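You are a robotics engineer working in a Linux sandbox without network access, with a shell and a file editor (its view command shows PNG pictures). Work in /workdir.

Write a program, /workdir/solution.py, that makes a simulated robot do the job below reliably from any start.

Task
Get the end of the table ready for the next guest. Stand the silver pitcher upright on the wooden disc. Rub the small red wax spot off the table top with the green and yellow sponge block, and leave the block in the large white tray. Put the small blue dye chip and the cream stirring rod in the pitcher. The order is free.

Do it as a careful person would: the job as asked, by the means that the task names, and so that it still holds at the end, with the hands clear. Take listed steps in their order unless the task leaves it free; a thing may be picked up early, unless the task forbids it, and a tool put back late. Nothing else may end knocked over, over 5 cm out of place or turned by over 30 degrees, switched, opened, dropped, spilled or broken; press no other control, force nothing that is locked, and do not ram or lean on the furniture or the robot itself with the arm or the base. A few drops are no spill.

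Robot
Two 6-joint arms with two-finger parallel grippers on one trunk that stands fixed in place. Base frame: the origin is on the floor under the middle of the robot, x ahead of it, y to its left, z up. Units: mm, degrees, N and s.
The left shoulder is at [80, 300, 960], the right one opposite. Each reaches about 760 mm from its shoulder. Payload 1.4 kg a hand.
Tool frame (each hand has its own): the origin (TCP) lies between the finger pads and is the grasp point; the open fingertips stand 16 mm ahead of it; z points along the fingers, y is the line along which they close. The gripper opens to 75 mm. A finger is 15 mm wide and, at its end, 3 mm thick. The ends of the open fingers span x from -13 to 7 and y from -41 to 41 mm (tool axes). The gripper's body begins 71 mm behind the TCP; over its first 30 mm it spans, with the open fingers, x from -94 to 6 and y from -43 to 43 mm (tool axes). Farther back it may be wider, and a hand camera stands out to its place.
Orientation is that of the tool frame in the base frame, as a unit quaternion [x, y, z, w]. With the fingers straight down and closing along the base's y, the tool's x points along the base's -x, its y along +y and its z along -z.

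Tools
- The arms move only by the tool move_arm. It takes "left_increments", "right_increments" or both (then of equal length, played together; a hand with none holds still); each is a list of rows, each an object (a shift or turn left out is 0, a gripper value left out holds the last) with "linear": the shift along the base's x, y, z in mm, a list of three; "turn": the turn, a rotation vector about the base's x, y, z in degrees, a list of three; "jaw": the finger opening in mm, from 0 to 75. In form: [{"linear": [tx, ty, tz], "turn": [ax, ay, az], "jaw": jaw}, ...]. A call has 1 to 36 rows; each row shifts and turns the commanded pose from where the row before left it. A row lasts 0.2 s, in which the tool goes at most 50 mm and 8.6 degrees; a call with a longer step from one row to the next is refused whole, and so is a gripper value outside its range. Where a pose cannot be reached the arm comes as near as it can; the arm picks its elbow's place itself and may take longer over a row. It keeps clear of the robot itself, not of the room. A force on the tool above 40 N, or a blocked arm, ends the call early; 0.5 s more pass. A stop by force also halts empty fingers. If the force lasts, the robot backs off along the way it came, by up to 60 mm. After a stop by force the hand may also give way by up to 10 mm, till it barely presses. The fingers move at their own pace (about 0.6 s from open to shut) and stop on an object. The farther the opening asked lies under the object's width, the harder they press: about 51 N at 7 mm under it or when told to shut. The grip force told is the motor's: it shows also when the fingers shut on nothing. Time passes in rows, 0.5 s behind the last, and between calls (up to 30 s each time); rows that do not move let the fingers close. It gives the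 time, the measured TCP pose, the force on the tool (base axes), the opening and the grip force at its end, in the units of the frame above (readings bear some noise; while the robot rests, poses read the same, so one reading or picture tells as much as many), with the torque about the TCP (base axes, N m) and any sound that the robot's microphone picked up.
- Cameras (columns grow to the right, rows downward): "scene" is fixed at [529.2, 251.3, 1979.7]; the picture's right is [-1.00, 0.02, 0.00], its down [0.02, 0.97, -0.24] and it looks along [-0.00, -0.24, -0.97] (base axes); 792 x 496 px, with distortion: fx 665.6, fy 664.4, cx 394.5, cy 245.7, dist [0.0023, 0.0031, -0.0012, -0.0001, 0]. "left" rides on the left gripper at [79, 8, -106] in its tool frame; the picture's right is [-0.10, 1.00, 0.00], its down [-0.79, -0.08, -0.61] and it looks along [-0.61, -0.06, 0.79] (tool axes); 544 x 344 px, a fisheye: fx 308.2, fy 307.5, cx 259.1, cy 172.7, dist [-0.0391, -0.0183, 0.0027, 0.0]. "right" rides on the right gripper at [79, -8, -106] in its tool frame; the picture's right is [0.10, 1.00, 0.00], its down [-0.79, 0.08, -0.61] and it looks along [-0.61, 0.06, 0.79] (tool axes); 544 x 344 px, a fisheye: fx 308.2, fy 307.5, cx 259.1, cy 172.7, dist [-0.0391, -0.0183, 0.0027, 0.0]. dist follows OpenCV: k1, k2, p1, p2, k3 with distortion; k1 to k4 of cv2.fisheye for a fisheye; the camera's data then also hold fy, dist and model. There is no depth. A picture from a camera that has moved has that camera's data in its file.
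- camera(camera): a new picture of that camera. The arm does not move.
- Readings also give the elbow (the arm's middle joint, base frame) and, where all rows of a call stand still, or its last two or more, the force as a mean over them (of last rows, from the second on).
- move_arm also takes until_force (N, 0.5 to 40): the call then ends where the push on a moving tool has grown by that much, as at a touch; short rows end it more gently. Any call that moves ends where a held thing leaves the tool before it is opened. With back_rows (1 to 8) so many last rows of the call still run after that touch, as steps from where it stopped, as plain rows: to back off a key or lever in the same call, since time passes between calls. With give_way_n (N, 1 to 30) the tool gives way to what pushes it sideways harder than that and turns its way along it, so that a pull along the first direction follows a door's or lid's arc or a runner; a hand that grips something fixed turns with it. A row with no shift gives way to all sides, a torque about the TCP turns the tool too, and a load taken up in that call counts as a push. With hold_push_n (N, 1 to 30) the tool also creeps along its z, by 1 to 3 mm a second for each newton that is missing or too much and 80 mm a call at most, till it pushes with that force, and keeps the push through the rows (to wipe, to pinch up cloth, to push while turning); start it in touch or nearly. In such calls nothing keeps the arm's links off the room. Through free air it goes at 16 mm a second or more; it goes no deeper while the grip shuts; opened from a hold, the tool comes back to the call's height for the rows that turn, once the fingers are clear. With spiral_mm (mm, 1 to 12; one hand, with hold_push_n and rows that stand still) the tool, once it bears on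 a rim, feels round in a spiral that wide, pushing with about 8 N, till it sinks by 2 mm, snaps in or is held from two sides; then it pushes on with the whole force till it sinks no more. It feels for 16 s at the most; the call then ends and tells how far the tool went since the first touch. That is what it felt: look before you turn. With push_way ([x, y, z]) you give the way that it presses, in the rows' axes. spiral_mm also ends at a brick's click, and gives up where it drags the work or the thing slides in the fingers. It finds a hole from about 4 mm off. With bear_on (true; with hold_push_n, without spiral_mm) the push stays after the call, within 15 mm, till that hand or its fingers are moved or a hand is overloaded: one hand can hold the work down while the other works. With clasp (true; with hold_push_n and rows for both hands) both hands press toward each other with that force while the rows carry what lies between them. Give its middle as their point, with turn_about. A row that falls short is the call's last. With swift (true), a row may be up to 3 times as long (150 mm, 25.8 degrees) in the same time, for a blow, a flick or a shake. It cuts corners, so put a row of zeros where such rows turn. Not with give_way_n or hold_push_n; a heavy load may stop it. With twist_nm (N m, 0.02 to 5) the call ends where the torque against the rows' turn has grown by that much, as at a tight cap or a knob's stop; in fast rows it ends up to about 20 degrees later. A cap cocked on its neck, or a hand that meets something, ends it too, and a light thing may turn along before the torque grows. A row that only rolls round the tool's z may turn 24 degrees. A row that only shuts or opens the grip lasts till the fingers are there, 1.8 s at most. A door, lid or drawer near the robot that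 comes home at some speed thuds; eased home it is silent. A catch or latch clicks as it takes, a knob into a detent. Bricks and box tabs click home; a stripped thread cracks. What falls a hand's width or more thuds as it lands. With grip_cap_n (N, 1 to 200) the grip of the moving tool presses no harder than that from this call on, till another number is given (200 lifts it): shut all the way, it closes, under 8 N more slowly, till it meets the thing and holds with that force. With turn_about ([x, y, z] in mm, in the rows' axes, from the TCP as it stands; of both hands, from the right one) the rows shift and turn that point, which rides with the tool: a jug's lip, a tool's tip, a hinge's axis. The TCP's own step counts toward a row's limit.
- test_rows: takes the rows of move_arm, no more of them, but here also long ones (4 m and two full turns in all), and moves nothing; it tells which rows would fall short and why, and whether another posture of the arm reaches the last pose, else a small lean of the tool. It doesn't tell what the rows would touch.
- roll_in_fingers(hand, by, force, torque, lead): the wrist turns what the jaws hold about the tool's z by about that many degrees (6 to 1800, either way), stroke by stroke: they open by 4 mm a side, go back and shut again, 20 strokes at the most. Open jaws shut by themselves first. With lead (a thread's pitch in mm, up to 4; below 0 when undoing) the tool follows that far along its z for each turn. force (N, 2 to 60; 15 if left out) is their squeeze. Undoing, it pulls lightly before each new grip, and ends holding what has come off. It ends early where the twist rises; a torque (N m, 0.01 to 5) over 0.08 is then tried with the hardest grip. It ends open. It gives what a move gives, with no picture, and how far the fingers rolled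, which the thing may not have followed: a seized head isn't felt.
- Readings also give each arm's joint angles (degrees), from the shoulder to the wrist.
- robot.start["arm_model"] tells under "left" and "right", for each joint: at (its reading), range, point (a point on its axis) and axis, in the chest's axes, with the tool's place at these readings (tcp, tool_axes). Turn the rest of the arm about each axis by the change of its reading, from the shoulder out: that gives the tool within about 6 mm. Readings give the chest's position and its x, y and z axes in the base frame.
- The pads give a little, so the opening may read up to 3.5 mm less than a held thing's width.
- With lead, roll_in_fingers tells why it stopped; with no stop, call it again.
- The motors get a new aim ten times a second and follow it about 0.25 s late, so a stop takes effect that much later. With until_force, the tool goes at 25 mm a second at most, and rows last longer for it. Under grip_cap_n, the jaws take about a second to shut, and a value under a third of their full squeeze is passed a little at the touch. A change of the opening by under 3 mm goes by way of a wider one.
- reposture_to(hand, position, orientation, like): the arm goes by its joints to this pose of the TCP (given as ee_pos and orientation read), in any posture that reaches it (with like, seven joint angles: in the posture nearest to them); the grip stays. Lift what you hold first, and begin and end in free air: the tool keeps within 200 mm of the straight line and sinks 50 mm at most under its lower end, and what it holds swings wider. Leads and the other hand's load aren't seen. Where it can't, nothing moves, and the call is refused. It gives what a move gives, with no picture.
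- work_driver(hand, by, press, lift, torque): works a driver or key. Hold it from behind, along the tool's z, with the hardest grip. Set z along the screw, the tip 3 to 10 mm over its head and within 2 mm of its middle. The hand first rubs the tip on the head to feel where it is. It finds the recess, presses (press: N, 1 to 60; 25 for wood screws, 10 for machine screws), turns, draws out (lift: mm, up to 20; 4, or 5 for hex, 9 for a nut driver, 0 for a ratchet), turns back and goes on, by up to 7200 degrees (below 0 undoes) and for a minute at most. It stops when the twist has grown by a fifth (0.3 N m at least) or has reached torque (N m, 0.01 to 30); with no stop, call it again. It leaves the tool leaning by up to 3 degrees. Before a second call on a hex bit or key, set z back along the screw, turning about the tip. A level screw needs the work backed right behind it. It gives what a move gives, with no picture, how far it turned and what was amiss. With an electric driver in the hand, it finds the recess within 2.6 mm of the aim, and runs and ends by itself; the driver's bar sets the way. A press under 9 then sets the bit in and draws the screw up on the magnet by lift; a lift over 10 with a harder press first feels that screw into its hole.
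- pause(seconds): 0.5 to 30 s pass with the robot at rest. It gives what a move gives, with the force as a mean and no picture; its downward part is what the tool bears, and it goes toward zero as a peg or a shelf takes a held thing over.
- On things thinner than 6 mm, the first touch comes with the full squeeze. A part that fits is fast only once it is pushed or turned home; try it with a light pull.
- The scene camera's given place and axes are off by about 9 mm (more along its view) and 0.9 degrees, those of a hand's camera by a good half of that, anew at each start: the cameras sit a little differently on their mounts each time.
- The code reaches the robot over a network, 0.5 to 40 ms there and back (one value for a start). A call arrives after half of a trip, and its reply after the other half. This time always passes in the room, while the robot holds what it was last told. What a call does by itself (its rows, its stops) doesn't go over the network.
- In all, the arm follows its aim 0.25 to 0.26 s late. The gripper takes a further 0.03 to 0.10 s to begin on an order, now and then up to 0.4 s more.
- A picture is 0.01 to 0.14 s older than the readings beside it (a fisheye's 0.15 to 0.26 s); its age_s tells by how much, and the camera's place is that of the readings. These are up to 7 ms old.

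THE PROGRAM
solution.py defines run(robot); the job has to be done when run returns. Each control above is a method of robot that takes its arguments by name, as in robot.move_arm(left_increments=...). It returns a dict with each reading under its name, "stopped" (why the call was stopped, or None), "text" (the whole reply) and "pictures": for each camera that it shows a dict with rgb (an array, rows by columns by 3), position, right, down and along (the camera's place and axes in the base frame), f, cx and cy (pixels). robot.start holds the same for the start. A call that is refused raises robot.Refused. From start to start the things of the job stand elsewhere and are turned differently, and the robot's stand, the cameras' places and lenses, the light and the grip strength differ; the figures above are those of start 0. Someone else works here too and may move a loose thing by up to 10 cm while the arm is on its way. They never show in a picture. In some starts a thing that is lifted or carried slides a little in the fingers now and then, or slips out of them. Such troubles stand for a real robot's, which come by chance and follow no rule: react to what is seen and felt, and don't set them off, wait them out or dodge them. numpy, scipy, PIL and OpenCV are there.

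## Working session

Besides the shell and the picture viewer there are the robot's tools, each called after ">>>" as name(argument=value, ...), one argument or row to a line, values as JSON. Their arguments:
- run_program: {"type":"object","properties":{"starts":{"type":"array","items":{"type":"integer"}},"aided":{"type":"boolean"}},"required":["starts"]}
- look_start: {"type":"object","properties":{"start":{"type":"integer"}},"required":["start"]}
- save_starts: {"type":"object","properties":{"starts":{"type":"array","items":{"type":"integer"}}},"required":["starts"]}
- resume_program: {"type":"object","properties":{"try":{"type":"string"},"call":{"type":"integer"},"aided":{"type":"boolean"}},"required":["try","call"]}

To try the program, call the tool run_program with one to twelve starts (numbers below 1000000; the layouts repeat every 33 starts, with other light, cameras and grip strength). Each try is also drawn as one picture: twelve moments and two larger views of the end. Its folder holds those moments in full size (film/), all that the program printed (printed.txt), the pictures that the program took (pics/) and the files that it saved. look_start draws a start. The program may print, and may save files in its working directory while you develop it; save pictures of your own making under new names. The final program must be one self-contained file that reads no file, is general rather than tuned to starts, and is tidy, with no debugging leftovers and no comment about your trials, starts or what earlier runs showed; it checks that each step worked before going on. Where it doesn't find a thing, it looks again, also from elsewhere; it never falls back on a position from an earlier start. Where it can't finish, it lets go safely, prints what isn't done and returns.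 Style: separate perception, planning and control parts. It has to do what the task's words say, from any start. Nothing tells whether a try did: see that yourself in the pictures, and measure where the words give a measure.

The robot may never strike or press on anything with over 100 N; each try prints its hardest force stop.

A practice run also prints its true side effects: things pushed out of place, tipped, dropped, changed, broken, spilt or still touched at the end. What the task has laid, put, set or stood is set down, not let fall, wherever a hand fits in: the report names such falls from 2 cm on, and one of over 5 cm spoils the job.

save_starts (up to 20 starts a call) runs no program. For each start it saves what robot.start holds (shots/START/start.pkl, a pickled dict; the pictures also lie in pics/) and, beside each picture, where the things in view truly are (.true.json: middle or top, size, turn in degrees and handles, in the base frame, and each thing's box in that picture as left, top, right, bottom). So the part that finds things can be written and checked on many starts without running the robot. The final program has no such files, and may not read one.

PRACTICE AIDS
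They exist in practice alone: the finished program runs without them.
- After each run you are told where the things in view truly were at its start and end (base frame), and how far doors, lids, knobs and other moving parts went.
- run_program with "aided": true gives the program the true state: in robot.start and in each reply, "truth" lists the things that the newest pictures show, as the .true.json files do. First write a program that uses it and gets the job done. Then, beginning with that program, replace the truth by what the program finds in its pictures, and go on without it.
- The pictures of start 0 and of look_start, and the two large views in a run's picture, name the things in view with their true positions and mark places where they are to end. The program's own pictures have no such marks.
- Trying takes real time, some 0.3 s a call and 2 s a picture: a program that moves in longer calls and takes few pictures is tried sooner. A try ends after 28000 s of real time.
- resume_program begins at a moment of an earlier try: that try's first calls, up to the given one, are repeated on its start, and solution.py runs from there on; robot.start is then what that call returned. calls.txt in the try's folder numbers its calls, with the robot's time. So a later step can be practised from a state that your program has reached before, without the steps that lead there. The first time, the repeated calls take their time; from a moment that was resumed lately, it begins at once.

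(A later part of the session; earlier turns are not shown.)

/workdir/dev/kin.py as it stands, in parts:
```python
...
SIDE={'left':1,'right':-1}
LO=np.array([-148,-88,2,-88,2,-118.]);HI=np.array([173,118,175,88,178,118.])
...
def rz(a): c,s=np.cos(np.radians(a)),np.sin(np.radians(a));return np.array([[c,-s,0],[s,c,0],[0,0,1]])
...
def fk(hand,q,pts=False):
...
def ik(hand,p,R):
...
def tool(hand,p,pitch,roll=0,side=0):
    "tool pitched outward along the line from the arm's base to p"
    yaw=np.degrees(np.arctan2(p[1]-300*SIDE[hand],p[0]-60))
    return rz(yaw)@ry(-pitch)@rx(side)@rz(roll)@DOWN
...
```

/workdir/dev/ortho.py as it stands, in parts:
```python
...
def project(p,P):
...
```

>>> run_program(
  starts=[0],
  aided=true,
)

```text
start 0: the program ran to its end; ended at 26 s after 30 calls; force stops 0; side effects: none; picture: runs/003_start0/film.png
truly, at the start (base frame, mm): pouring pitcher middle [649.0, -72.0, 960.0], turned 95.0 degrees; large wooden lid middle [528.0, 151.0, 907.0], turned 177.0 degrees; sponge middle [455.0, -251.0, 916.0]; work tray middle [758.0, -125.0, 920.0], turned 85.0 degrees; dye chip middle [474.0, 12.0, 906.0], turned 81.0 degrees; stirring rod middle [397.0, 207.0, 907.0], turned 180.0 degrees
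truly, at the end (base frame, mm): pouring pitcher middle [649.0, -72.0, 960.0], turned 95.0 degrees; large wooden lid middle [528.0, 151.0, 907.0], turned 177.0 degrees; sponge middle [455.0, -251.0, 916.0]; work tray middle [758.0, -125.0, 920.0], turned 85.0 degrees; dye chip middle [474.0, 12.0, 906.0], turned 81.0 degrees; stirring rod middle [397.0, 207.0, 907.0], turned 180.0 degrees
 at the shoulder); short by 647.0 mm and 0.0 degrees; no clear posture reaches the last pose from here)', 'truth': [{'name': 'pouring pitcher', 'centre': [649.0, -72.0, 960.0], 'size': [182.0, 124.0, 112.0], 'yaw': 95.0, 'tilt': 0, 'foot_top_z': [904.0, 1016.0], 'handles': [[642.0, 13.0, 966.0]]}, {'name': 'large wooden lid', 'centre': [528.0, 151.0, 907.0], 'size': [120.0, 120.0, 14.0], 'yaw': 177.0, 'tilt': 0, 'foot_top_z': [900.0, 914.0]}, {'name': 'sponge', 'centre': [455.0, -251.0, 916.0], 'corners': [[403.0, -267.0, 903.0], [450.0, -305.0, 903.0], [507.0, -235.0, 929.0], [460.0, -197.0, 903.0]], 'top_z': 932.0}, {'name': 'work tray', 'centre': [758.0, -125.0, 920.0], 'size': [235.0, 420.0, 40.0], 'yaw': 85.0, 'tilt': 0, 'foot_top_z': [900.0, 940.0]}, {'name': 'dye chip', 'centre': [474.0, 12.0, 906.0], 'size': [32.0, 22.0, 13.0], 'yaw': 81.0, 'tilt': 0, 'foot_top_z': [900.0, 913.0]}, {'name': 'stirring rod', 'centre': [397.0, 207.0, 907.0], 'size': [16.0, 16.0, 180.0], 'yaw': 180.0, 'tilt': 88, 'foot_top_z': [895.0, 919.0]}], 'pictures': {}}
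21.0 None [317.3, -303.2, 1023.9] [0.001, 0.996, -0.004, 0.084] [3.2, -0.1, 1.4] [-0.3, -1.8, 0.0, 95.5, 76.6, 90.5, -0.4] []
23.2 None [552.9, -303.5, 1104.8] [0.001, 0.906, -0.005, 0.423] [-8.0, 0.9, -6.5] [-0.3, 17.3, 0.0, 67.7, 45.0, 90.3, -0.3] []
24.3 None [553.0, -303.5, 1105.1] [0.001, 0.906, -0.005, 0.423] [-4.9, -0.6, -3.3] [-0.3, 17.3, 0.0, 67.7, 45.0, 90.3, -0.3] []
26.4 None [319.7, -303.0, 1023.9] [0.0, 0.996, -0.003, 0.09] [2.5, -0.7, 1.9] [-0.4, -1.8, 0.0, 95.4, 76.1, 90.3, -0.4] []
[{'name': 'pouring pitcher', 'centre': [649.0, -72.0, 960.0], 'size': [182.0, 124.0, 112.0], 'yaw': 95.0, 'tilt': 0, 'foot_top_z': [904.0, 1016.0], 'handles': [[642.0, 13.0, 966.0]]}, {'name': 'large wooden lid', 'centre': [528.0, 151.0, 907.0], 'size': [120.0, 120.0, 14.0], 'yaw': 177.0, 'tilt': 0, 'foot_top_z': [900.0, 914.0]}, {'name': 'sponge', 'centre': [455.0, -251.0, 916.0], 'corners': [[403.0, -267.0, 903.0], [450.0, -305.0, 903.0], [507.0, -235.0, 929.0], [460.0, -197.0, 903.0]], 'top_z': 932.0}, {'name': 'work tray', 'centre': [758.0, -125.0, 920.0], 'size': [235.0, 420.0, 40.0], 'yaw': 85.0, 'tilt': 0, 'foot_top_z': [900.0, 940.0]}, {'name': 'dye chip', 'centre': [474.0, 12.0, 906.0], 'size': [32.0, 22.0, 13.0], 'yaw': 81.0, 'tilt': 0, 'foot_top_z': [900.0, 913.0]}, {'name': 'stirring rod', 'centre': [397.0, 207.0, 907.0], 'size': [16.0, 16.0, 180.0], 'yaw': 180.0, 'tilt': 88, 'foot_top_z': [895.0, 919.0]}]
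```

```bash
cd /workdir; ls runs/003_start0 runs/003_start0/*/ | head -40; cut -c1-420 runs/003_start0/printed.txt | head -90; head -5 runs/003_start0/calls.txt
```

```text
runs/003_start0:
calls.txt
film
film.png
pics
printed.txt
solution.py

runs/003_start0/film/:
00_0s.png
01_5s.png
02_5s.png
03_10s.png
04_10s.png
05_15s.png
06_15s.png
07_21s.png
08_21s.png
09_26s.png
10_26s.png
11_26s.png

runs/003_start0/pics/:
000_left.json
000_left.png
000_right.json
000_right.png
000_scene.json
000_scene.png
028_right.json
028_right.png
/workdir/runs/003_start0 True ['.link', 'solution.py', 'printed.txt', 'pics'] ['Refused', 'start']
1.4 None [305.7, -302.6, 1023.2] [-0.001, 1.0, -0.004, -0.002] [-1.6, -0.9, -2.9] [-0.2, 4.7, 0.0, 89.8, 85.7, 90.5, -0.4] []
clock: 1.4
left_ee_pos: [306.5, 300.6, 1021.9]
left_orientation: [0.003, 1.0, 0.003, 0.004]
left_force: [-0.1, 0.3, -1.6]
left_wrist_torque: [0.03, -0.02, -0.01]
left_opening: 75.0
left_finger_force: 0.0
left_joint angles: [0.1, 4.2, 0.0, 90.6, 84.7, 90.3, -0.2]
left_elbow: [99.3, 302.9, 1224.1]
right_ee_pos: [305.7, -302.6, 1023.2]
right_orientation: [-0.001, 1.0, -0.004, -0.002]
right_force: [-1.6, -0.9, -2.9]
right_wrist_torque: [-0.03, -0.04, 0.07]
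right_opening: 75.1
right_finger_force: 0.1
right_joint angles: [-0.2, 4.7, 0.0, 89.8, 85.7, 90.5, -0.4]
right_elbow: [103.0, -300.1, 1223.2]
left joints allow a turn about the tool's z of: [120.0, -120.0]
right joints allow a turn about the tool's z of: [120.0, -120.0]
chest position: [-0.0, -0.2, 960.0]
chest axes: [[1.0, 0.0, 0.0], [0.0, 1.0, 0.0], [0.0, 0.0, 1.0]]
dict_keys(['stopped', 'text', 'clock', 'left_ee_pos', 'left_orientation', 'left_force', 'left_wrist_torque', 'left_opening', 'left_finger_force', 'left_joint angles', 'left_elbow', 'right_ee_pos', 'right_orientation', 'right_force', 'right_wrist_torque', 'right_opening', 'right_finger_force', 'right_joint angles', 'right_elbow', "left joints allow a turn about the tool's z of", "right joints allow a turn about the to
2.1 None [305.8, -302.8, 1023.2] [-0.001, 1.0, -0.004, -0.002] [-1.9, -0.5, -1.7] [-0.3, 4.7, 0.0, 89.8, 85.6, 90.5, -0.4] []
2.9 None [305.8, -302.8, 1023.2] [-0.001, 1.0, -0.004, -0.002] [-1.8, -0.4, -2.1] [-0.3, 4.7, 0.0, 89.8, 85.6, 90.5, -0.4] []
3.6 None [305.8, -302.8, 1023.3] [-0.001, 1.0, -0.004, -0.002] [-2.0, -0.5, -1.7] [-0.3, 4.7, 0.0, 89.8, 85.6, 90.5, -0.4] []
4.4 None [307.4, -303.1, 1024.7] [-0.001, 1.0, -0.004, 0.002] [-3.5, -0.7, -2.4] [-0.3, 4.7, 0.0, 89.4, 85.6, 90.5, -0.4] []
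5.1 None [310.7, -302.7, 1025.2] [-0.001, 1.0, -0.004, 0.004] [-5.0, -0.5, -3.1] [-0.2, 5.3, 0.0, 88.7, 85.6, 90.5, -0.4] []
5.8 None [311.9, -303.2, 1025.1] [0.0, 1.0, -0.004, 0.004] [-5.2, 0.2, -3.2] [-0.4, 5.5, 0.0, 88.4, 85.6, 90.5, -0.4] []
6.6 None [313.6, -303.4, 1025.1] [0.0, 1.0, -0.004, 0.004] [-3.4, 0.5, -2.7] [-0.4, 5.9, 0.0, 88.0, 85.6, 90.5, -0.4] []
7.3 None [315.5, -303.3, 1024.8] [0.0, 1.0, -0.004, 0.004] [-6.0, -0.2, -4.8] [-0.4, 6.3, 0.0, 87.6, 85.6, 90.5, -0.4] []
8.1 None [315.8, -302.6, 1024.3] [-0.001, 1.0, -0.004, 0.004] [-0.2, -0.5, -1.1] [-0.2, 6.4, 0.0, 87.6, 85.5, 90.5, -0.4] []
8.8 None [316.7, -302.6, 1023.5] [-0.001, 1.0, -0.004, 0.005] [1.2, -0.9, 2.6] [-0.2, 6.4, 0.0, 87.8, 85.2, 90.5, -0.4] []
9.6 None [316.3, -303.1, 1021.7] [-0.001, 1.0, -0.004, 0.004] [0.4, -0.6, 1.2] [-0.3, 6.4, 0.0, 88.2, 84.9, 90.5, -0.4] []
10.3 None [316.9, -303.2, 1018.5] [0.0, 1.0, -0.004, 0.004] [-0.6, -0.3, 0.9] [-0.3, 6.4, 0.0, 88.9, 84.2, 90.5, -0.4] []
11.0 None [316.4, -302.8, 1015.0] [-0.001, 1.0, -0.004, 0.002] [3.3, 0.5, 2.8] [-0.2, 6.4, 0.0, 89.9, 83.5, 90.5, -0.4] []
11.8 None [316.3, -303.1, 1014.9] [-0.001, 1.0, -0.004, 0.002] [-0.8, 0.0, -0.2] [-0.3, 6.4, 0.0, 89.9, 83.6, 90.5, -0.4] []
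12.5 None [316.5, -302.7, 1016.4] [-0.001, 1.0, -0.004, 0.003] [-5.3, -0.5, -3.6] [-0.2, 6.4, 0.0, 89.5, 83.8, 90.5, -0.4] []
13.2 None [316.4, -303.8, 1019.0] [0.0, 1.0, -0.004, 0.003] [0.0, 0.0, -1.0] [-0.4, 6.4, 0.0, 88.9, 84.4, 90.5, -0.4] []
14.0 None [315.8, -303.3, 1021.0] [0.0, 1.0, -0.004, 0.003] [-2.7, 0.3, -2.3] [-0.4, 6.4, 0.0, 88.4, 84.9, 90.5, -0.4] []
14.7 None [316.0, -302.8, 1023.5] [-0.001, 1.0, -0.004, 0.003] [-2.1, -0.4, -1.9] [-0.3, 6.4, 0.0, 87.8, 85.3, 90.5, -0.4] []
15.5 None [317.6, -302.8, 1023.3] [-0.001, 1.0, -0.004, 0.016] [4.7, 0.2, 2.5] [-0.2, 5.5, 0.0, 88.6, 84.1, 90.5, -0.4] []
16.2 None [316.9, -302.7, 1023.9] [-0.001, 0.999, -0.004, 0.031] [0.5, -0.1, 0.4] [-0.2, 3.7, 0.0, 90.2, 82.4, 90.5, -0.4] []
16.9 None [317.5, -303.2, 1023.5] [-0.001, 0.999, -0.004, 0.05] [4.9, 0.1, 3.4] [-0.3, 1.9, 0.0, 92.0, 80.3, 90.5, -0.4] []
17.7 None [317.1, -303.2, 1024.0] [0.0, 0.998, -0.004, 0.068] [3.0, -1.1, 2.0] [-0.3, 0.0, 0.0, 93.8, 78.5, 90.5, -0.4] []
18.4 None [317.4, -303.2, 1024.0] [-0.001, 0.996, -0.004, 0.085] [3.2, 0.0, 3.3] [-0.3, -1.8, 0.0, 95.5, 76.6, 90.5, -0.4] []
taken dict_keys(['stopped', 'text', 'taken', 'truth', 'pictures'])
{'stopped': None, 'text': 'right hand would fall short: row 1 (row 1: joint 4 at its end (1 is at the shoulder); short by 647.0 mm and 0.0 degrees; no clear posture reaches the last pose from here)', 'right hand would fall short': 'row 1 (row 1: joint 4 at its end (1 is at the shoulder); short by 647.0 mm and 0.0 degrees; no clear posture reaches the last pose from here)', 'truth': [{'name': 'pouring pitcher', 'centr
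21.0 None [317.3, -303.2, 1023.9] [0.001, 0.996, -0.004, 0.084] [3.2, -0.1, 1.4] [-0.3, -1.8, 0.0, 95.5, 76.6, 90.5, -0.4] []
23.2 None [552.9, -303.5, 1104.8] [0.001, 0.906, -0.005, 0.423] [-8.0, 0.9, -6.5] [-0.3, 17.3, 0.0, 67.7, 45.0, 90.3, -0.3] []
24.3 None [553.0, -303.5, 1105.1] [0.001, 0.906, -0.005, 0.423] [-4.9, -0.6, -3.3] [-0.3, 17.3, 0.0, 67.7, 45.0, 90.3, -0.3] []
26.4 None [319.7, -303.0, 1023.9] [0.0, 0.996, -0.003, 0.09] [2.5, -0.7, 1.9] [-0.4, -1.8, 0.0, 95.4, 76.1, 90.3, -0.4] []
[{'name': 'pouring pitcher', 'centre': [649.0, -72.0, 960.0], 'size': [182.0, 124.0, 112.0], 'yaw': 95.0, 'tilt': 0, 'foot_top_z': [904.0, 1016.0], 'handles': [[642.0, 13.0, 966.0]]}, {'name': 'large wooden lid', 'centre': [528.0, 151.0, 907.0], 'size': [120.0, 120.0, 14.0], 'yaw': 177.0, 'tilt': 0, 'foot_top_z': [900.0, 914.0]}, {'name': 'sponge', 'centre': [455.0, -251.0, 916.0], 'corners': [[403.0, -267.0, 903.0],
1 1.4 s move_arm
2 2.1 s move_arm
3 2.9 s move_arm
4 3.6 s move_arm
5 4.4 s move_arm
```

```bash
cd /workdir; cat > dev/drv.py <<'E'
import numpy as np,pickle
from kin import *
class Drv:
    def __init__(s,robot):
        s.r=robot;s.last=robot.start;s.log=[]
        s.cmd={h:s.pose(h) for h in SIDE}
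    def pose(s,h):
        return np.array(s.last[h+'_ee_pos']),Rot.from_quat(s.last[h+'_orientation']).as_matrix()
    def q(s,h): return np.delete(s.last[h+'_joint angles'],2)
    def rows(s,h,poses,jaw=None,**kw):
        out=[];p0,R0=s.cmd[h]
        for p,R in poses:
            row={'linear':[float(x) for x in p-p0],'turn':[float(x) for x in np.degrees(Rot.from_matrix(R@R0.T).as_rotvec())]}
            if jaw is not None: row['jaw']=jaw
            out.append(row);p0,R0=p,R
        for i in range(0,len(out),36):
            s.last=s.r.move_arm(**{h+'_increments':out[i:i+36]},**kw)
            if s.last['stopped']: print('STOP',s.last['stopped']);break
        s.cmd[h]=(p0,R0)
        return s.last
    def line(s,h,p,R=None,jaw=None,step=30,**kw):
        p0,R0=s.cmd[h];p=np.array(p,float)
        if R is None:R=R0
        rv=Rot.from_matrix(R@R0.T).as_rotvec()
        n=int(max(1,np.ceil(np.linalg.norm(p-p0)/step),np.ceil(np.degrees(np.linalg.norm(rv))/7)))
        return s.rows(h,[(p0+(p-p0)*t,Rot.from_rotvec(rv*t).as_matrix()@R0) for t in np.arange(1,n+1)/n],jaw,**kw)
    def joint(s,h,p,R,jaw=None,**kw):
        a=ik(h,*s.cmd[h]);b=ik(h,np.array(p,float),R)
        assert b is not None and (b>LO).all() and (b<HI).all(),b
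        for n in range(1,200):
            P=[s.cmd[h]]+[fk(h,a+(b-a)*t) for t in np.arange(1,n+1)/n]
            if all(np.linalg.norm(u[0]-v[0])<40 and Rot.from_matrix(u[1]@v[1].T).magnitude()<np.radians(8) for u,v in zip(P,P[1:])):break
        return s.rows(h,P[1:],jaw,**kw)
    def show(s,h,tag=''):
        p,R=s.pose(h);pc,Rc=s.cmd[h]
        print(tag,s.last['clock'],h,p,'err',(p-pc).round(1),np.degrees(Rot.from_matrix(R@Rc.T).as_rotvec()).round(1),'F',s.last[h+'_force'],'T',s.last[h+'_wrist_torque'],'jaw',s.last[h+'_opening'],s.last[h+'_finger_force'],s.last['stopped'] or '')
    def snap(s,c,tag=''):
        r=s.r.camera(camera=c)
        s.log.append(dict(cam=c,pic=r['pictures'][c],read={k:v for k,v in s.last.items() if k not in('pictures','text')},truth=r.get('truth'),tag=tag,cmd=dict(s.cmd)))
        return r['pictures'][c]
    def save(s): pickle.dump(dict(start=s.r.start,log=s.log),open('log.pkl','wb'))
E
cat > solution.py <<'E'
import sys,time
sys.path.insert(0,'/workdir/dev')
from drv import *
def run(robot):
    d=Drv(robot);t0=time.time()
    for h in SIDE:
        p,R=d.cmd[h];d.line(h,[p[0],p[1],1020]);
        P=[300,450*SIDE[h],1100];d.joint(h,P,tool(h,P,25));d.show(h)
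    d.snap('scene')
    rng=np.random.default_rng(0)
    for h in ('right','left'):
        n=0
        while n<14:
            P=np.array([rng.uniform(400,680),rng.uniform(-250,200),rng.uniform(1090,1180)])
            if n>=8: P=np.array([rng.uniform(400,500),rng.uniform(-200,200),rng.uniform(1000,1060)])
            R=tool(h,P,rng.uniform(0,45),rng.uniform(-90,90),rng.uniform(-15,15))
            q=ik(h,P,R)
            if q is None or (q<LO+3).any() or (q>HI-3).any() or q[2]<30: continue
            if n>=8:
                p,R0=d.cmd[h]
            n+=1
            if n==9:
                M=np.array([430,SIDE[h]*100,1120]);d.joint(h,M,tool(h,M,25))
            d.joint(h,P,R);d.show(h);d.snap(h)
            if n%4==0:d.snap('scene')
        P=[300,450*SIDE[h],1100];d.joint(h,P,tool(h,P,25))
    d.save();print(time.time()-t0)
E
```

```text
(no output)
```

>>> run_program(
  starts=[0],
  aided=true,
)

```text
start 0: the program crashed; ended at 25 s after 23 calls; force stops 0; side effects: none; picture: runs/004_start0/film.png
truly, at the start (base frame, mm): pouring pitcher middle [649.0, -72.0, 960.0], turned 95.0 degrees; large wooden lid middle [528.0, 151.0, 907.0], turned 177.0 degrees; sponge middle [455.0, -251.0, 916.0]; work tray middle [758.0, -125.0, 920.0], turned 85.0 degrees; dye chip middle [474.0, 12.0, 906.0], turned 81.0 degrees; stirring rod middle [397.0, 207.0, 907.0], turned 180.0 degrees
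truly, at the end (base frame, mm): pouring pitcher middle [649.0, -72.0, 960.0], turned 95.0 degrees; large wooden lid middle [528.0, 151.0, 907.0], turned 177.0 degrees; sponge middle [455.0, -251.0, 916.0]; work tray middle [758.0, -125.0, 920.0], turned 85.0 degrees; dye chip middle [474.0, 12.0, 906.0], turned 81.0 degrees; stirring rod middle [397.0, 207.0, 907.0], turned 180.0 degrees
 3.3 left [ 296.8  449.4 1097. ] err [-3.2 -0.6 -3. ] [-0.3  0.8 -0.3] F [2.8, 1.2, 2.6] T [-0.07, 0.09, -0.05] jaw 75.0 0.0 
 6.7 right [ 302.4 -450.9 1095.2] err [ 2.4 -0.9 -4.8] [0.4 1.  0. ] F [3.2, -1.4, 3.4] T [-0.01, 0.1, -0.05] jaw 75.1 0.2 
 9.3 right [ 491.1 -181.7 1133. ] err [-3.   0.7  2.5] [-0.  -0.1  0.5] F [-8.5, -3.9, -8.1] T [0.0, -0.03, 0.09] jaw 75.1 0.1 
 10.9 right [ 405.   -87.5 1095.2] err [ 2.2 -1.8 -1.9] [-0.4  0.4 -0.6] F [-0.7, 0.2, -1.5] T [-0.03, -0.06, -0.09] jaw 75.1 0.1 
 12.5 right [ 449.7  -77.2 1100.7] err [ 0.1 -1.8  5. ] [ 0.1 -0.3  0.3] F [-2.2, -2.4, -1.0] T [0.01, 0.01, 0.08] jaw 75.1 0.1 
 14.3 right [ 438.7 -108.9 1152.8] err [ 0.5  0.4 -1.6] [ 0.4  0.5 -0.3] F [-2.9, -2.4, -5.5] T [0.11, -0.05, 0.01] jaw 75.1 0.2 
 15.8 right [ 425.1 -247.2 1116.1] err [-1.4  0.6 -3. ] [-0.5  0.5  0.1] F [5.7, -0.5, 4.5] T [-0.05, 0.12, -0.08] jaw 75.1 0.0 
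 20.0 right [ 401.2  -34.4 1107.5] err [-2.2 -1.8  1.1] [ 0.3  0.3 -0.3] F [-1.0, -0.7, -0.5] T [0.0, 0.07, -0.03] jaw 75.1 0.0 
 22.8 right [ 439.1 -240.3 1130.8] err [-0.9  3.5  1.7] [ 0.2 -0.1  0.6] F [-6.7, -2.2, -7.6] T [0.03, -0.07, 0.07] jaw 75.1 0.1 
 25.0 right [ 443.  -212.4 1154.4] err [ 1.2 -1.8 -1.9] [-0.5  0.6 -0.7] F [-1.8, -0.1, -3.2] T [-0.01, -0.05, -0.11] jaw 75.1 0.0 
Traceback (most recent call last):
  File "solution.py", line 23, in run
    M=np.array([430,SIDE[h]*100,1120]);d.joint(h,M,tool(h,M,25))
                                       ~~~~~~~^^^^^^^^^^^^^^^^^^
  File "/workdir/dev/drv.py", line 29, in joint
    assert b is not None and (b>LO).all() and (b<HI).all(),b
           ^^^^^^^^^^^^^^^^^^^^^^^^^^^^^^^^^^^^^^^^^^^^^^^
AssertionError: None
```

```bash
cd /workdir; sed -i 's/M=np.array(\[430,SIDE\[h\]\*100,1120\]);d.joint(h,M,tool(h,M,25))/M=np.array([430,SIDE[h]*100,1090]);d.joint(h,M,tool(h,M,30))/' solution.py; python3 - <<'E'
import sys;sys.path.insert(0,'/workdir/dev')
from kin import *
M=np.array([430,-100,1090]);print(ik('right',M,tool('right',M,30)))
E
cat > dev/tile.py <<'E'
import sys,cv2,numpy as np
def tile(ims,cols,out,scale=1):
    ims=[cv2.imread(i) if isinstance(i,str) else i for i in ims]
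    H=max(i.shape[0] for i in ims);W=max(i.shape[1] for i in ims)
    ims=[cv2.copyMakeBorder(i,0,H-i.shape[0],0,W-i.shape[1],cv2.BORDER_CONSTANT) for i in ims]
    while len(ims)%cols: ims.append(np.zeros_like(ims[0]))
    m=np.vstack([np.hstack(ims[i:i+cols]) for i in range(0,len(ims),cols)])
    if scale!=1:m=cv2.resize(m,None,fx=scale,fy=scale,interpolation=cv2.INTER_AREA if scale<1 else cv2.INTER_CUBIC)
    cv2.imwrite(out,m)
if __name__=='__main__': tile(sys.argv[3:],int(sys.argv[1]),'/workdir/view/t.png',float(sys.argv[2]))
E
```

```text
[2.83930194e+01 2.06411724e+01 5.64915988e+01 7.28672288e+01
 9.00000000e+01 5.35556043e-15]
```

>>> run_program(
  starts=[0],
  aided=true,
)

```text
start 0: the program ran to its end; ended at 88 s after 71 calls; force stops 0; side effects: none; picture: runs/005_start0/film.png
truly, at the start (base frame, mm): pouring pitcher middle [649.0, -72.0, 960.0], turned 95.0 degrees; large wooden lid middle [528.0, 151.0, 907.0], turned 177.0 degrees; sponge middle [455.0, -251.0, 916.0]; work tray middle [758.0, -125.0, 920.0], turned 85.0 degrees; dye chip middle [474.0, 12.0, 906.0], turned 81.0 degrees; stirring rod middle [397.0, 207.0, 907.0], turned 180.0 degrees
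truly, at the end (base frame, mm): pouring pitcher middle [649.0, -72.0, 960.0], turned 95.0 degrees; large wooden lid middle [528.0, 151.0, 907.0], turned 177.0 degrees; sponge middle [455.0, -251.0, 916.0]; work tray middle [758.0, -125.0, 920.0], turned 85.0 degrees; dye chip middle [474.0, 12.0, 906.0], turned 81.0 degrees; stirring rod middle [397.0, 207.0, 907.0], turned 180.0 degrees
 0.1 -0.7] F [-2.9, -2.3, -1.6] T [-0.07, 0.09, -0.05] jaw 75.1 0.0 
 32.3 right [ 446.5  -67.6 1038.7] err [-0.5  2.  -5.4] [-0.5  0.6  0.9] F [-1.5, -1.0, -2.7] T [0.06, -0.03, 0.13] jaw 75.1 0.0 
 34.0 right [ 482.5 -163.2 1048.1] err [ 1.1  0.9 -6.7] [-0.5  0.6  0.3] F [3.7, 1.7, 1.2] T [-0.06, -0.14, -0.01] jaw 75.1 0.1 
 35.5 right [ 424.7  -94.9 1020.1] err [ 0.7 -3.2 -2.4] [-0.3  0.5 -0.6] F [-1.3, -1.5, -1.8] T [0.12, -0.07, -0.06] jaw 75.1 0.1 
 37.7 right [ 463.2 -121.3 1043.8] err [1.1 1.1 2.5] [-0.  -0.6  0.5] F [1.5, 1.3, 1.0] T [-0.11, -0.03, 0.01] jaw 75.1 0.0 
 39.3 right [ 488.9  -41.4 1051.2] err [-2.  -2.8  2. ] [0.3 0.2 0.1] F [-3.8, -2.1, -1.5] T [0.05, 0.07, 0.01] jaw 75.1 0.2 
 46.3 left [ 450.7   97.6 1091.9] err [ 0.2 -0.2  0.5] [-0.5 -0.1  0.5] F [-2.1, 2.2, -2.7] T [-0.03, -0.05, 0.1] jaw 75.0 0.0 
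 49.1 left [ 448.7  119.1 1147.1] err [ 0.3 -1.5 -4.2] [ 0.8  0.7 -0.2] F [-0.8, -0.4, -0.7] T [0.03, -0.06, -0.04] jaw 75.0 0.2 
 52.3 left [ 475.1  174.4 1096.2] err [ 0.8  0.5 -3.9] [-0.3  1.   0.4] F [3.7, -1.4, 3.2] T [0.0, 0.09, 0.01] jaw 75.0 0.0 
 54.3 left [ 492.9  122.4 1132.2] err [-2.6  1.3  1.3] [-0.1 -0.2 -0.4] F [-3.2, 1.7, -5.6] T [-0.05, -0.08, -0.03] jaw 75.0 0.1 
 58.0 left [ 435.3  115.1 1119.1] err [ 2. -3. -2.] [ 0.3  0.1 -0.2] F [6.3, -2.3, 4.9] T [0.05, 0.05, -0.12] jaw 75.0 0.1 
 60.5 left [ 490.5   16.1 1101.2] err [-1.2  3.4  1.9] [0.2 0.1 0.5] F [4.7, -2.3, 4.0] T [0.07, 0.08, 0.1] jaw 75.0 0.1 
 62.9 left [ 405.   -19.2 1117.6] err [ 4.  -1.8 -6. ] [0.1 0.6 0.3] F [-0.5, 1.0, -2.9] T [-0.13, 0.02, 0.01] jaw 75.0 0.0 
 64.7 left [ 410.2   80.6 1157.8] err [ 0.3 -3.7 -3.3] [-0.1  0.6 -0.1] F [2.4, -6.1, 4.9] T [0.04, 0.08, 0.04] jaw 75.0 0.1 
 69.3 left [ 423.   194.3 1004.8] err [-2.2 -3.1  2.5] [-0.7 -0.8 -0.5] F [5.5, -2.0, 3.3] T [-0.06, 0.05, 0.06] jaw 75.0 0.1 
 71.5 left [ 442.6  -33.9 1027.8] err [-1.5  3.6 -7.6] [ 0.9  0.9 -0.3] F [-0.6, 1.2, -0.4] T [0.05, 0.02, -0.04] jaw 75.0 0.1 
 73.1 left [ 497.4   89.1 1013.7] err [-2.2  0.2 -6.7] [0.4 0.8 0.3] F [7.7, -3.5, 2.6] T [0.04, 0.05, -0.01] jaw 75.0 0.2 
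 77.1 left [ 454.    72.4 1010.7] err [0.7 0.1 1.5] [-0.6  0.1  0.6] F [-6.6, 6.6, -4.3] T [-0.1, -0.01, 0.03] jaw 75.0 0.0 
 81.8 left [ 413.2 -122.  1003.8] err [-1.   0.6  2.9] [-0.1 -0.7 -0.1] F [-0.9, 0.8, 0.2] T [0.09, 0.01, -0.02] jaw 75.0 0.1 
 84.0 left [ 491.    37.7 1009.8] err [-0.3 -1.8  3.9] [-0.7 -0.2  0.1] F [-10.2, 5.0, -5.3] T [-0.08, -0.02, 0.06] jaw 75.0 0.0 
254.54605436325073
```

```bash
cd /workdir; ls runs/005_start0/pics/*.png | xargs -n1 basename | tr '\n' ' '; python3 dev/tile.py 3 1 $(ls runs/005_start0/pics/*_right.png | sed -n '2p;3p;5p;9p;10p;12p') $(ls runs/005_start0/pics/*_left.png | sed -n '2p;4p;10p'); cp view/t.png view/a.png;  python3 dev/tile.py 2 1 $(ls runs/005_start0/pics/*_scene.png | sed -n '2p;4p;5p;8p')
```

```text
000_left.png 000_right.png 000_scene.png 006_scene.png 008_right.png 010_right.png 013_right.png 015_right.png 016_scene.png 018_right.png 021_right.png 023_right.png 025_right.png 026_scene.png 029_right.png 032_right.png 034_right.png 036_right.png 037_scene.png 039_right.png 041_right.png 045_left.png 048_left.png 050_left.png 053_left.png 054_scene.png 056_left.png 059_left.png 061_left.png 063_left.png 064_scene.png 067_left.png 070_left.png 072_left.png 075_left.png 076_scene.png 078_left.png 081_left.png 
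```

View /workdir/view/a.png

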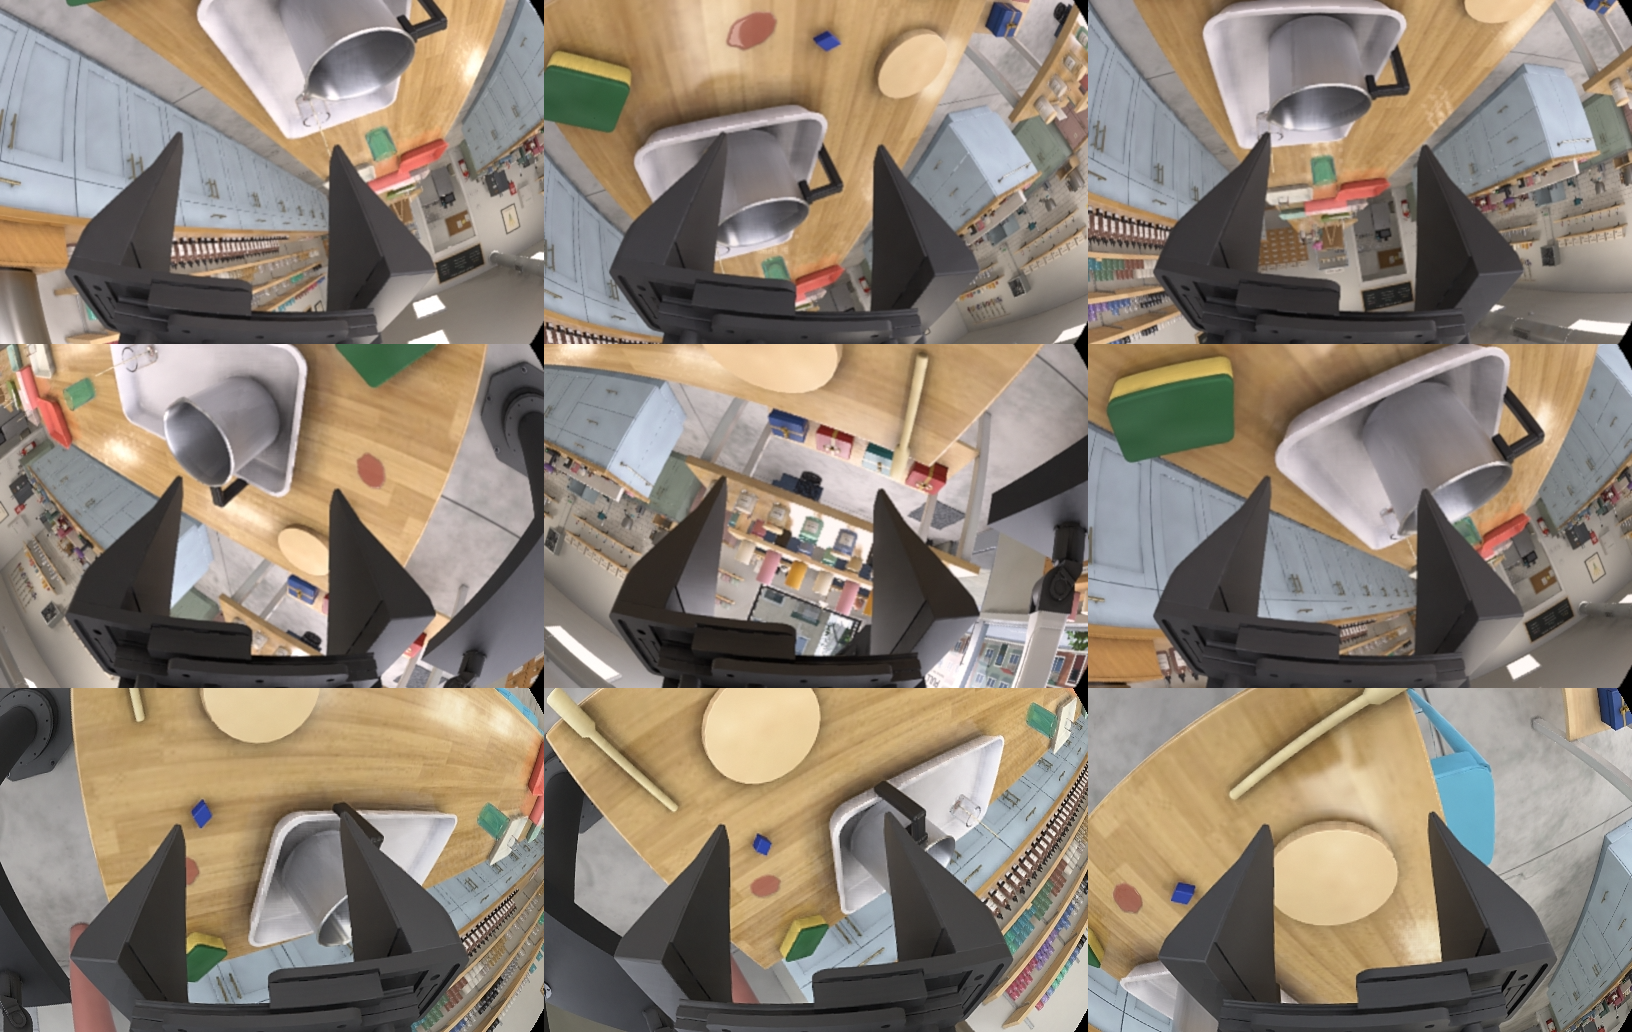

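View /workdir/view/t.png

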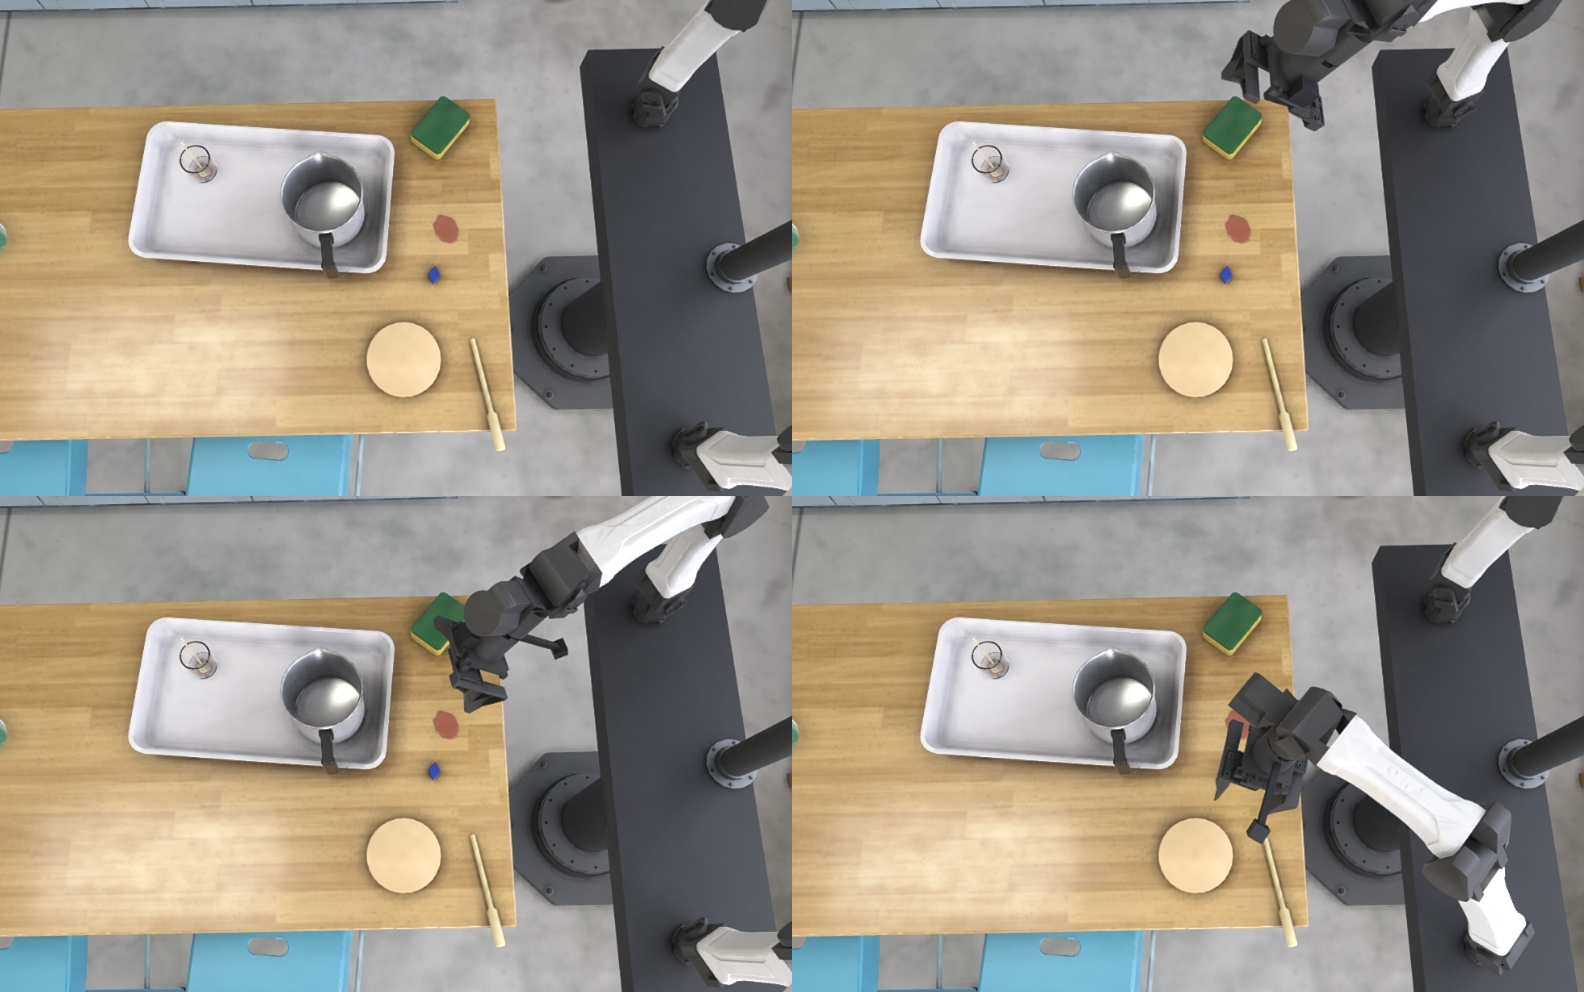

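```bash
cd /workdir; cat > solution.py <<'E'
import sys,time
sys.path.insert(0,'/workdir/dev')
from drv import *
def run(robot):
    d=Drv(robot);t0=time.time()
    for h in SIDE:
        p,R=d.cmd[h];d.line(h,[p[0],p[1],1020]);
        P=[300,450*SIDE[h],1100];d.joint(h,P,tool(h,P,25))
    h='right'
    C=robot.start['pictures']['scene']['position']
    P=np.array([600,0,1330.]);v=P-C;v/=np.linalg.norm(v)
    z=np.array([.85,.5,0]);z-=v*(z@v);z/=np.linalg.norm(z)
    Rx=np.stack([v,np.cross(z,v),z],1)
    for R,j in((Rx,75),(Rx,0),(Rx@rz(90),75),(Rx@rz(-90),0),(Rx@rz(-45),30)):
        d.joint(h,P,R,jaw=j);d.line(h,P);d.line(h,P);d.show(h);d.snap('scene');d.snap(h)
    for P,a,r in(([520,-170,1010],40,0),([450,-80,1000],20,-20),([600,-130,1120],55,0)):
        M=np.array([450,-150,1150.]);d.joint(h,M,tool(h,M,45),jaw=75)
        P=np.array(P,float);d.joint(h,P,tool(h,P,a,r),jaw=75);d.snap(h)
    d.save();print(time.time()-t0)
E
python3 - <<'E'
import sys;sys.path.insert(0,'/workdir/dev')
from kin import *
C=np.array([529,251,1980]);h='right'
P=np.array([600,0,1330.]);v=P-C;v/=np.linalg.norm(v)
z=np.array([.85,.5,0]);z-=v*(z@v);z/=np.linalg.norm(z)
Rx=np.stack([v,np.cross(z,v),z],1)
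for R in (Rx,Rx@rz(90),Rx@rz(-90)):print(ik(h,P,R))
for P,a,r in(([520,-170,1010],40,0),([450,-80,1000],20,-20),([600,-130,1120],55,0),([450,-150,1150.],45,0)):print(ik(h,np.array(P),tool(h,P,a,r)))
E
```

```text
None
None
None
[ 1.57807533e+01  1.88583221e+01  8.20541133e+01  3.90875646e+01
  9.00000000e+01 -1.07750781e-15]
[27.42189289 31.66920247 59.43540494 68.90667351 89.31418057 18.11529674]
[ 1.74747743e+01  3.49826284e+01  4.09962028e+01  4.90211688e+01
  9.00000000e+01 -2.63269734e-15]
[2.10375110e+01 9.42835725e+00 6.31511041e+01 6.24205387e+01
 9.00000000e+01 1.10723690e-16]
```

```bash
cd /workdir; sed -i 's/P=np.array(\[600,0,1330.\])/P=np.array([560,-60,1300.])/' solution.py; python3 - <<'E'
import sys;sys.path.insert(0,'/workdir/dev')
from kin import *
C=np.array([529,251,1980]);h='right'
P=np.array([560,-60,1300.]);v=P-C;v/=np.linalg.norm(v)
z=np.array([.85,.5,0]);z-=v*(z@v);z/=np.linalg.norm(z)
Rx=np.stack([v,np.cross(z,v),z],1)
for R in (Rx,Rx@rz(90),Rx@rz(-90)):print(ik(h,P,R))
E
```

```text
None
[19.40226459 22.80833965 43.75722989 32.79964294 82.94691908 65.86958557]
[  31.22685167   14.77757511   63.97530512   20.57134127   94.61567594
 -112.21329173]
```

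```bash
cd /workdir; sed -i 's/P=np.array(\[560,-60,1300.\])/P=np.array([530,-70,1280.])/' solution.py; python3 - <<'E'
import sys;sys.path.insert(0,'/workdir/dev')
from kin import *
C=np.array([529,251,1980]);h='right'
P=np.array([530,-70,1280.]);v=P-C;v/=np.linalg.norm(v)
z=np.array([.85,.5,0]);z-=v*(z@v);z/=np.linalg.norm(z)
Rx=np.stack([v,np.cross(z,v),z],1)
for R in (Rx,Rx@rz(90),Rx@rz(-90)):print(ik(h,P,R))
E
```

```text
[ 28.70146494  16.83231008  49.21729584  35.2346077   92.70908287
 -21.50928016]
[19.72972765 11.75178049 62.35892555 27.22552914 83.91088806 66.73213569]
[  32.65427924    6.67844652   76.50469151   18.16414599   96.58511724
 -110.73126624]
```

>>> run_program(
  starts=[0],
  aided=true,
)

```text
start 0: the program ran to its end; ended at 39 s after 38 calls; force stops 0; side effects: none; picture: runs/006_start0/film.png
truly, at the start (base frame, mm): pouring pitcher middle [649.0, -72.0, 960.0], turned 95.0 degrees; large wooden lid middle [528.0, 151.0, 907.0], turned 177.0 degrees; sponge middle [455.0, -251.0, 916.0]; work tray middle [758.0, -125.0, 920.0], turned 85.0 degrees; dye chip middle [474.0, 12.0, 906.0], turned 81.0 degrees; stirring rod middle [397.0, 207.0, 907.0], turned 180.0 degrees
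truly, at the end (base frame, mm): pouring pitcher middle [649.0, -72.0, 960.0], turned 95.0 degrees; large wooden lid middle [528.0, 151.0, 907.0], turned 177.0 degrees; sponge middle [455.0, -251.0, 916.0]; work tray middle [758.0, -125.0, 920.0], turned 85.0 degrees; dye chip middle [474.0, 12.0, 906.0], turned 81.0 degrees; stirring rod middle [397.0, 207.0, 907.0], turned 180.0 degrees; extra long wick middle [873.0, -186.0, 968.0], turned 85.0 degrees; votive jar middle [873.0, -186.0, 929.0], turned 85.0 degrees
 11.7 right [ 527.3  -67.8 1278.8] err [-2.7  2.2 -1.2] [-0.1  0.7  0.2] F [-3.8, -2.6, -4.0] T [0.02, 0.08, 0.01] jaw 75.1 0.1 
 14.4 right [ 527.6  -68.2 1278.8] err [-2.4  1.8 -1.2] [-0.2  0.7 -0. ] F [-1.8, -1.7, -1.5] T [0.0, 0.04, 0.01] jaw 0.0 39.3 
 19.0 right [ 532.7  -68.7 1275.4] err [ 2.7  1.3 -4.6] [-0.6  0.7  0.1] F [3.8, 2.3, 4.1] T [-0.03, 0.01, -0.06] jaw 75.0 0.0 
 25.9 right [ 532.9  -68.3 1275.3] err [ 2.9  1.7 -4.7] [-0.2  1.  -0.1] F [2.5, 1.5, 2.4] T [0.04, 0.08, 0.04] jaw 0.0 39.2 
 29.2 right [ 527.9  -71.  1283.7] err [-2.1 -1.   3.7] [-0.3 -0.6  0.2] F [-3.8, -2.8, -3.4] T [0.03, -0.08, 0.02] jaw 29.9 0.1 
125.06138062477112
```

```bash
cd /workdir; cat > dev/prof.py <<'E'
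import sys;sys.path.insert(0,'/workdir/dev')
from drv import *;from ortho import project;from tile import tile
import cv2
L=pickle.load(open('runs/006_start0/log.pkl','rb'))['log']
ims=[]
for i,ax in ((0,1),(2,1),(4,0),(6,0)):
    e=L[i];p=np.array(e['read']['right_ee_pos']);R=Rot.from_quat(e['read']['right_orientation']).as_matrix()
    zs=np.arange(-260,40,.4);us=np.arange(-110,110,.4)
    U,Z=np.meshgrid(us,zs,indexing='ij')
    P=p+Z[...,None]*R[:,2]+U[...,None]*R[:,ax]
    uv=project(e['pic'],P).astype(np.float32)
    im=cv2.remap(e['pic']['rgb'],uv[...,0],uv[...,1],cv2.INTER_CUBIC)[:,:,::-1]
    im=(255*(im/255.)**.6).astype(np.uint8)
    for z in range(-250,40,25): 
        x=int((z+260)/.4);cv2.line(im,(x,0),(x,8 if z else 600),(0,0,255));cv2.putText(im,str(z),(x-12,20),0,.35,(0,0,255))
    for u in range(-100,110,25): 
        y=int((u+110)/.4);cv2.line(im,(0,y),(8 if u else 800,y),(0,0,255));cv2.putText(im,str(u),(10,y+4),0,.35,(0,0,255))
    ims.append(im)
tile(ims,2,'view/a.png')
tile([cv2.resize(L[i]['pic']['rgb'][::-1,::-1,::-1],None,fx=1.4,fy=1.4,interpolation=cv2.INTER_CUBIC) for i in(3,10,11,12)],2,'view/t.png')
E
python3 dev/prof.py
```

```text
(no output)
```

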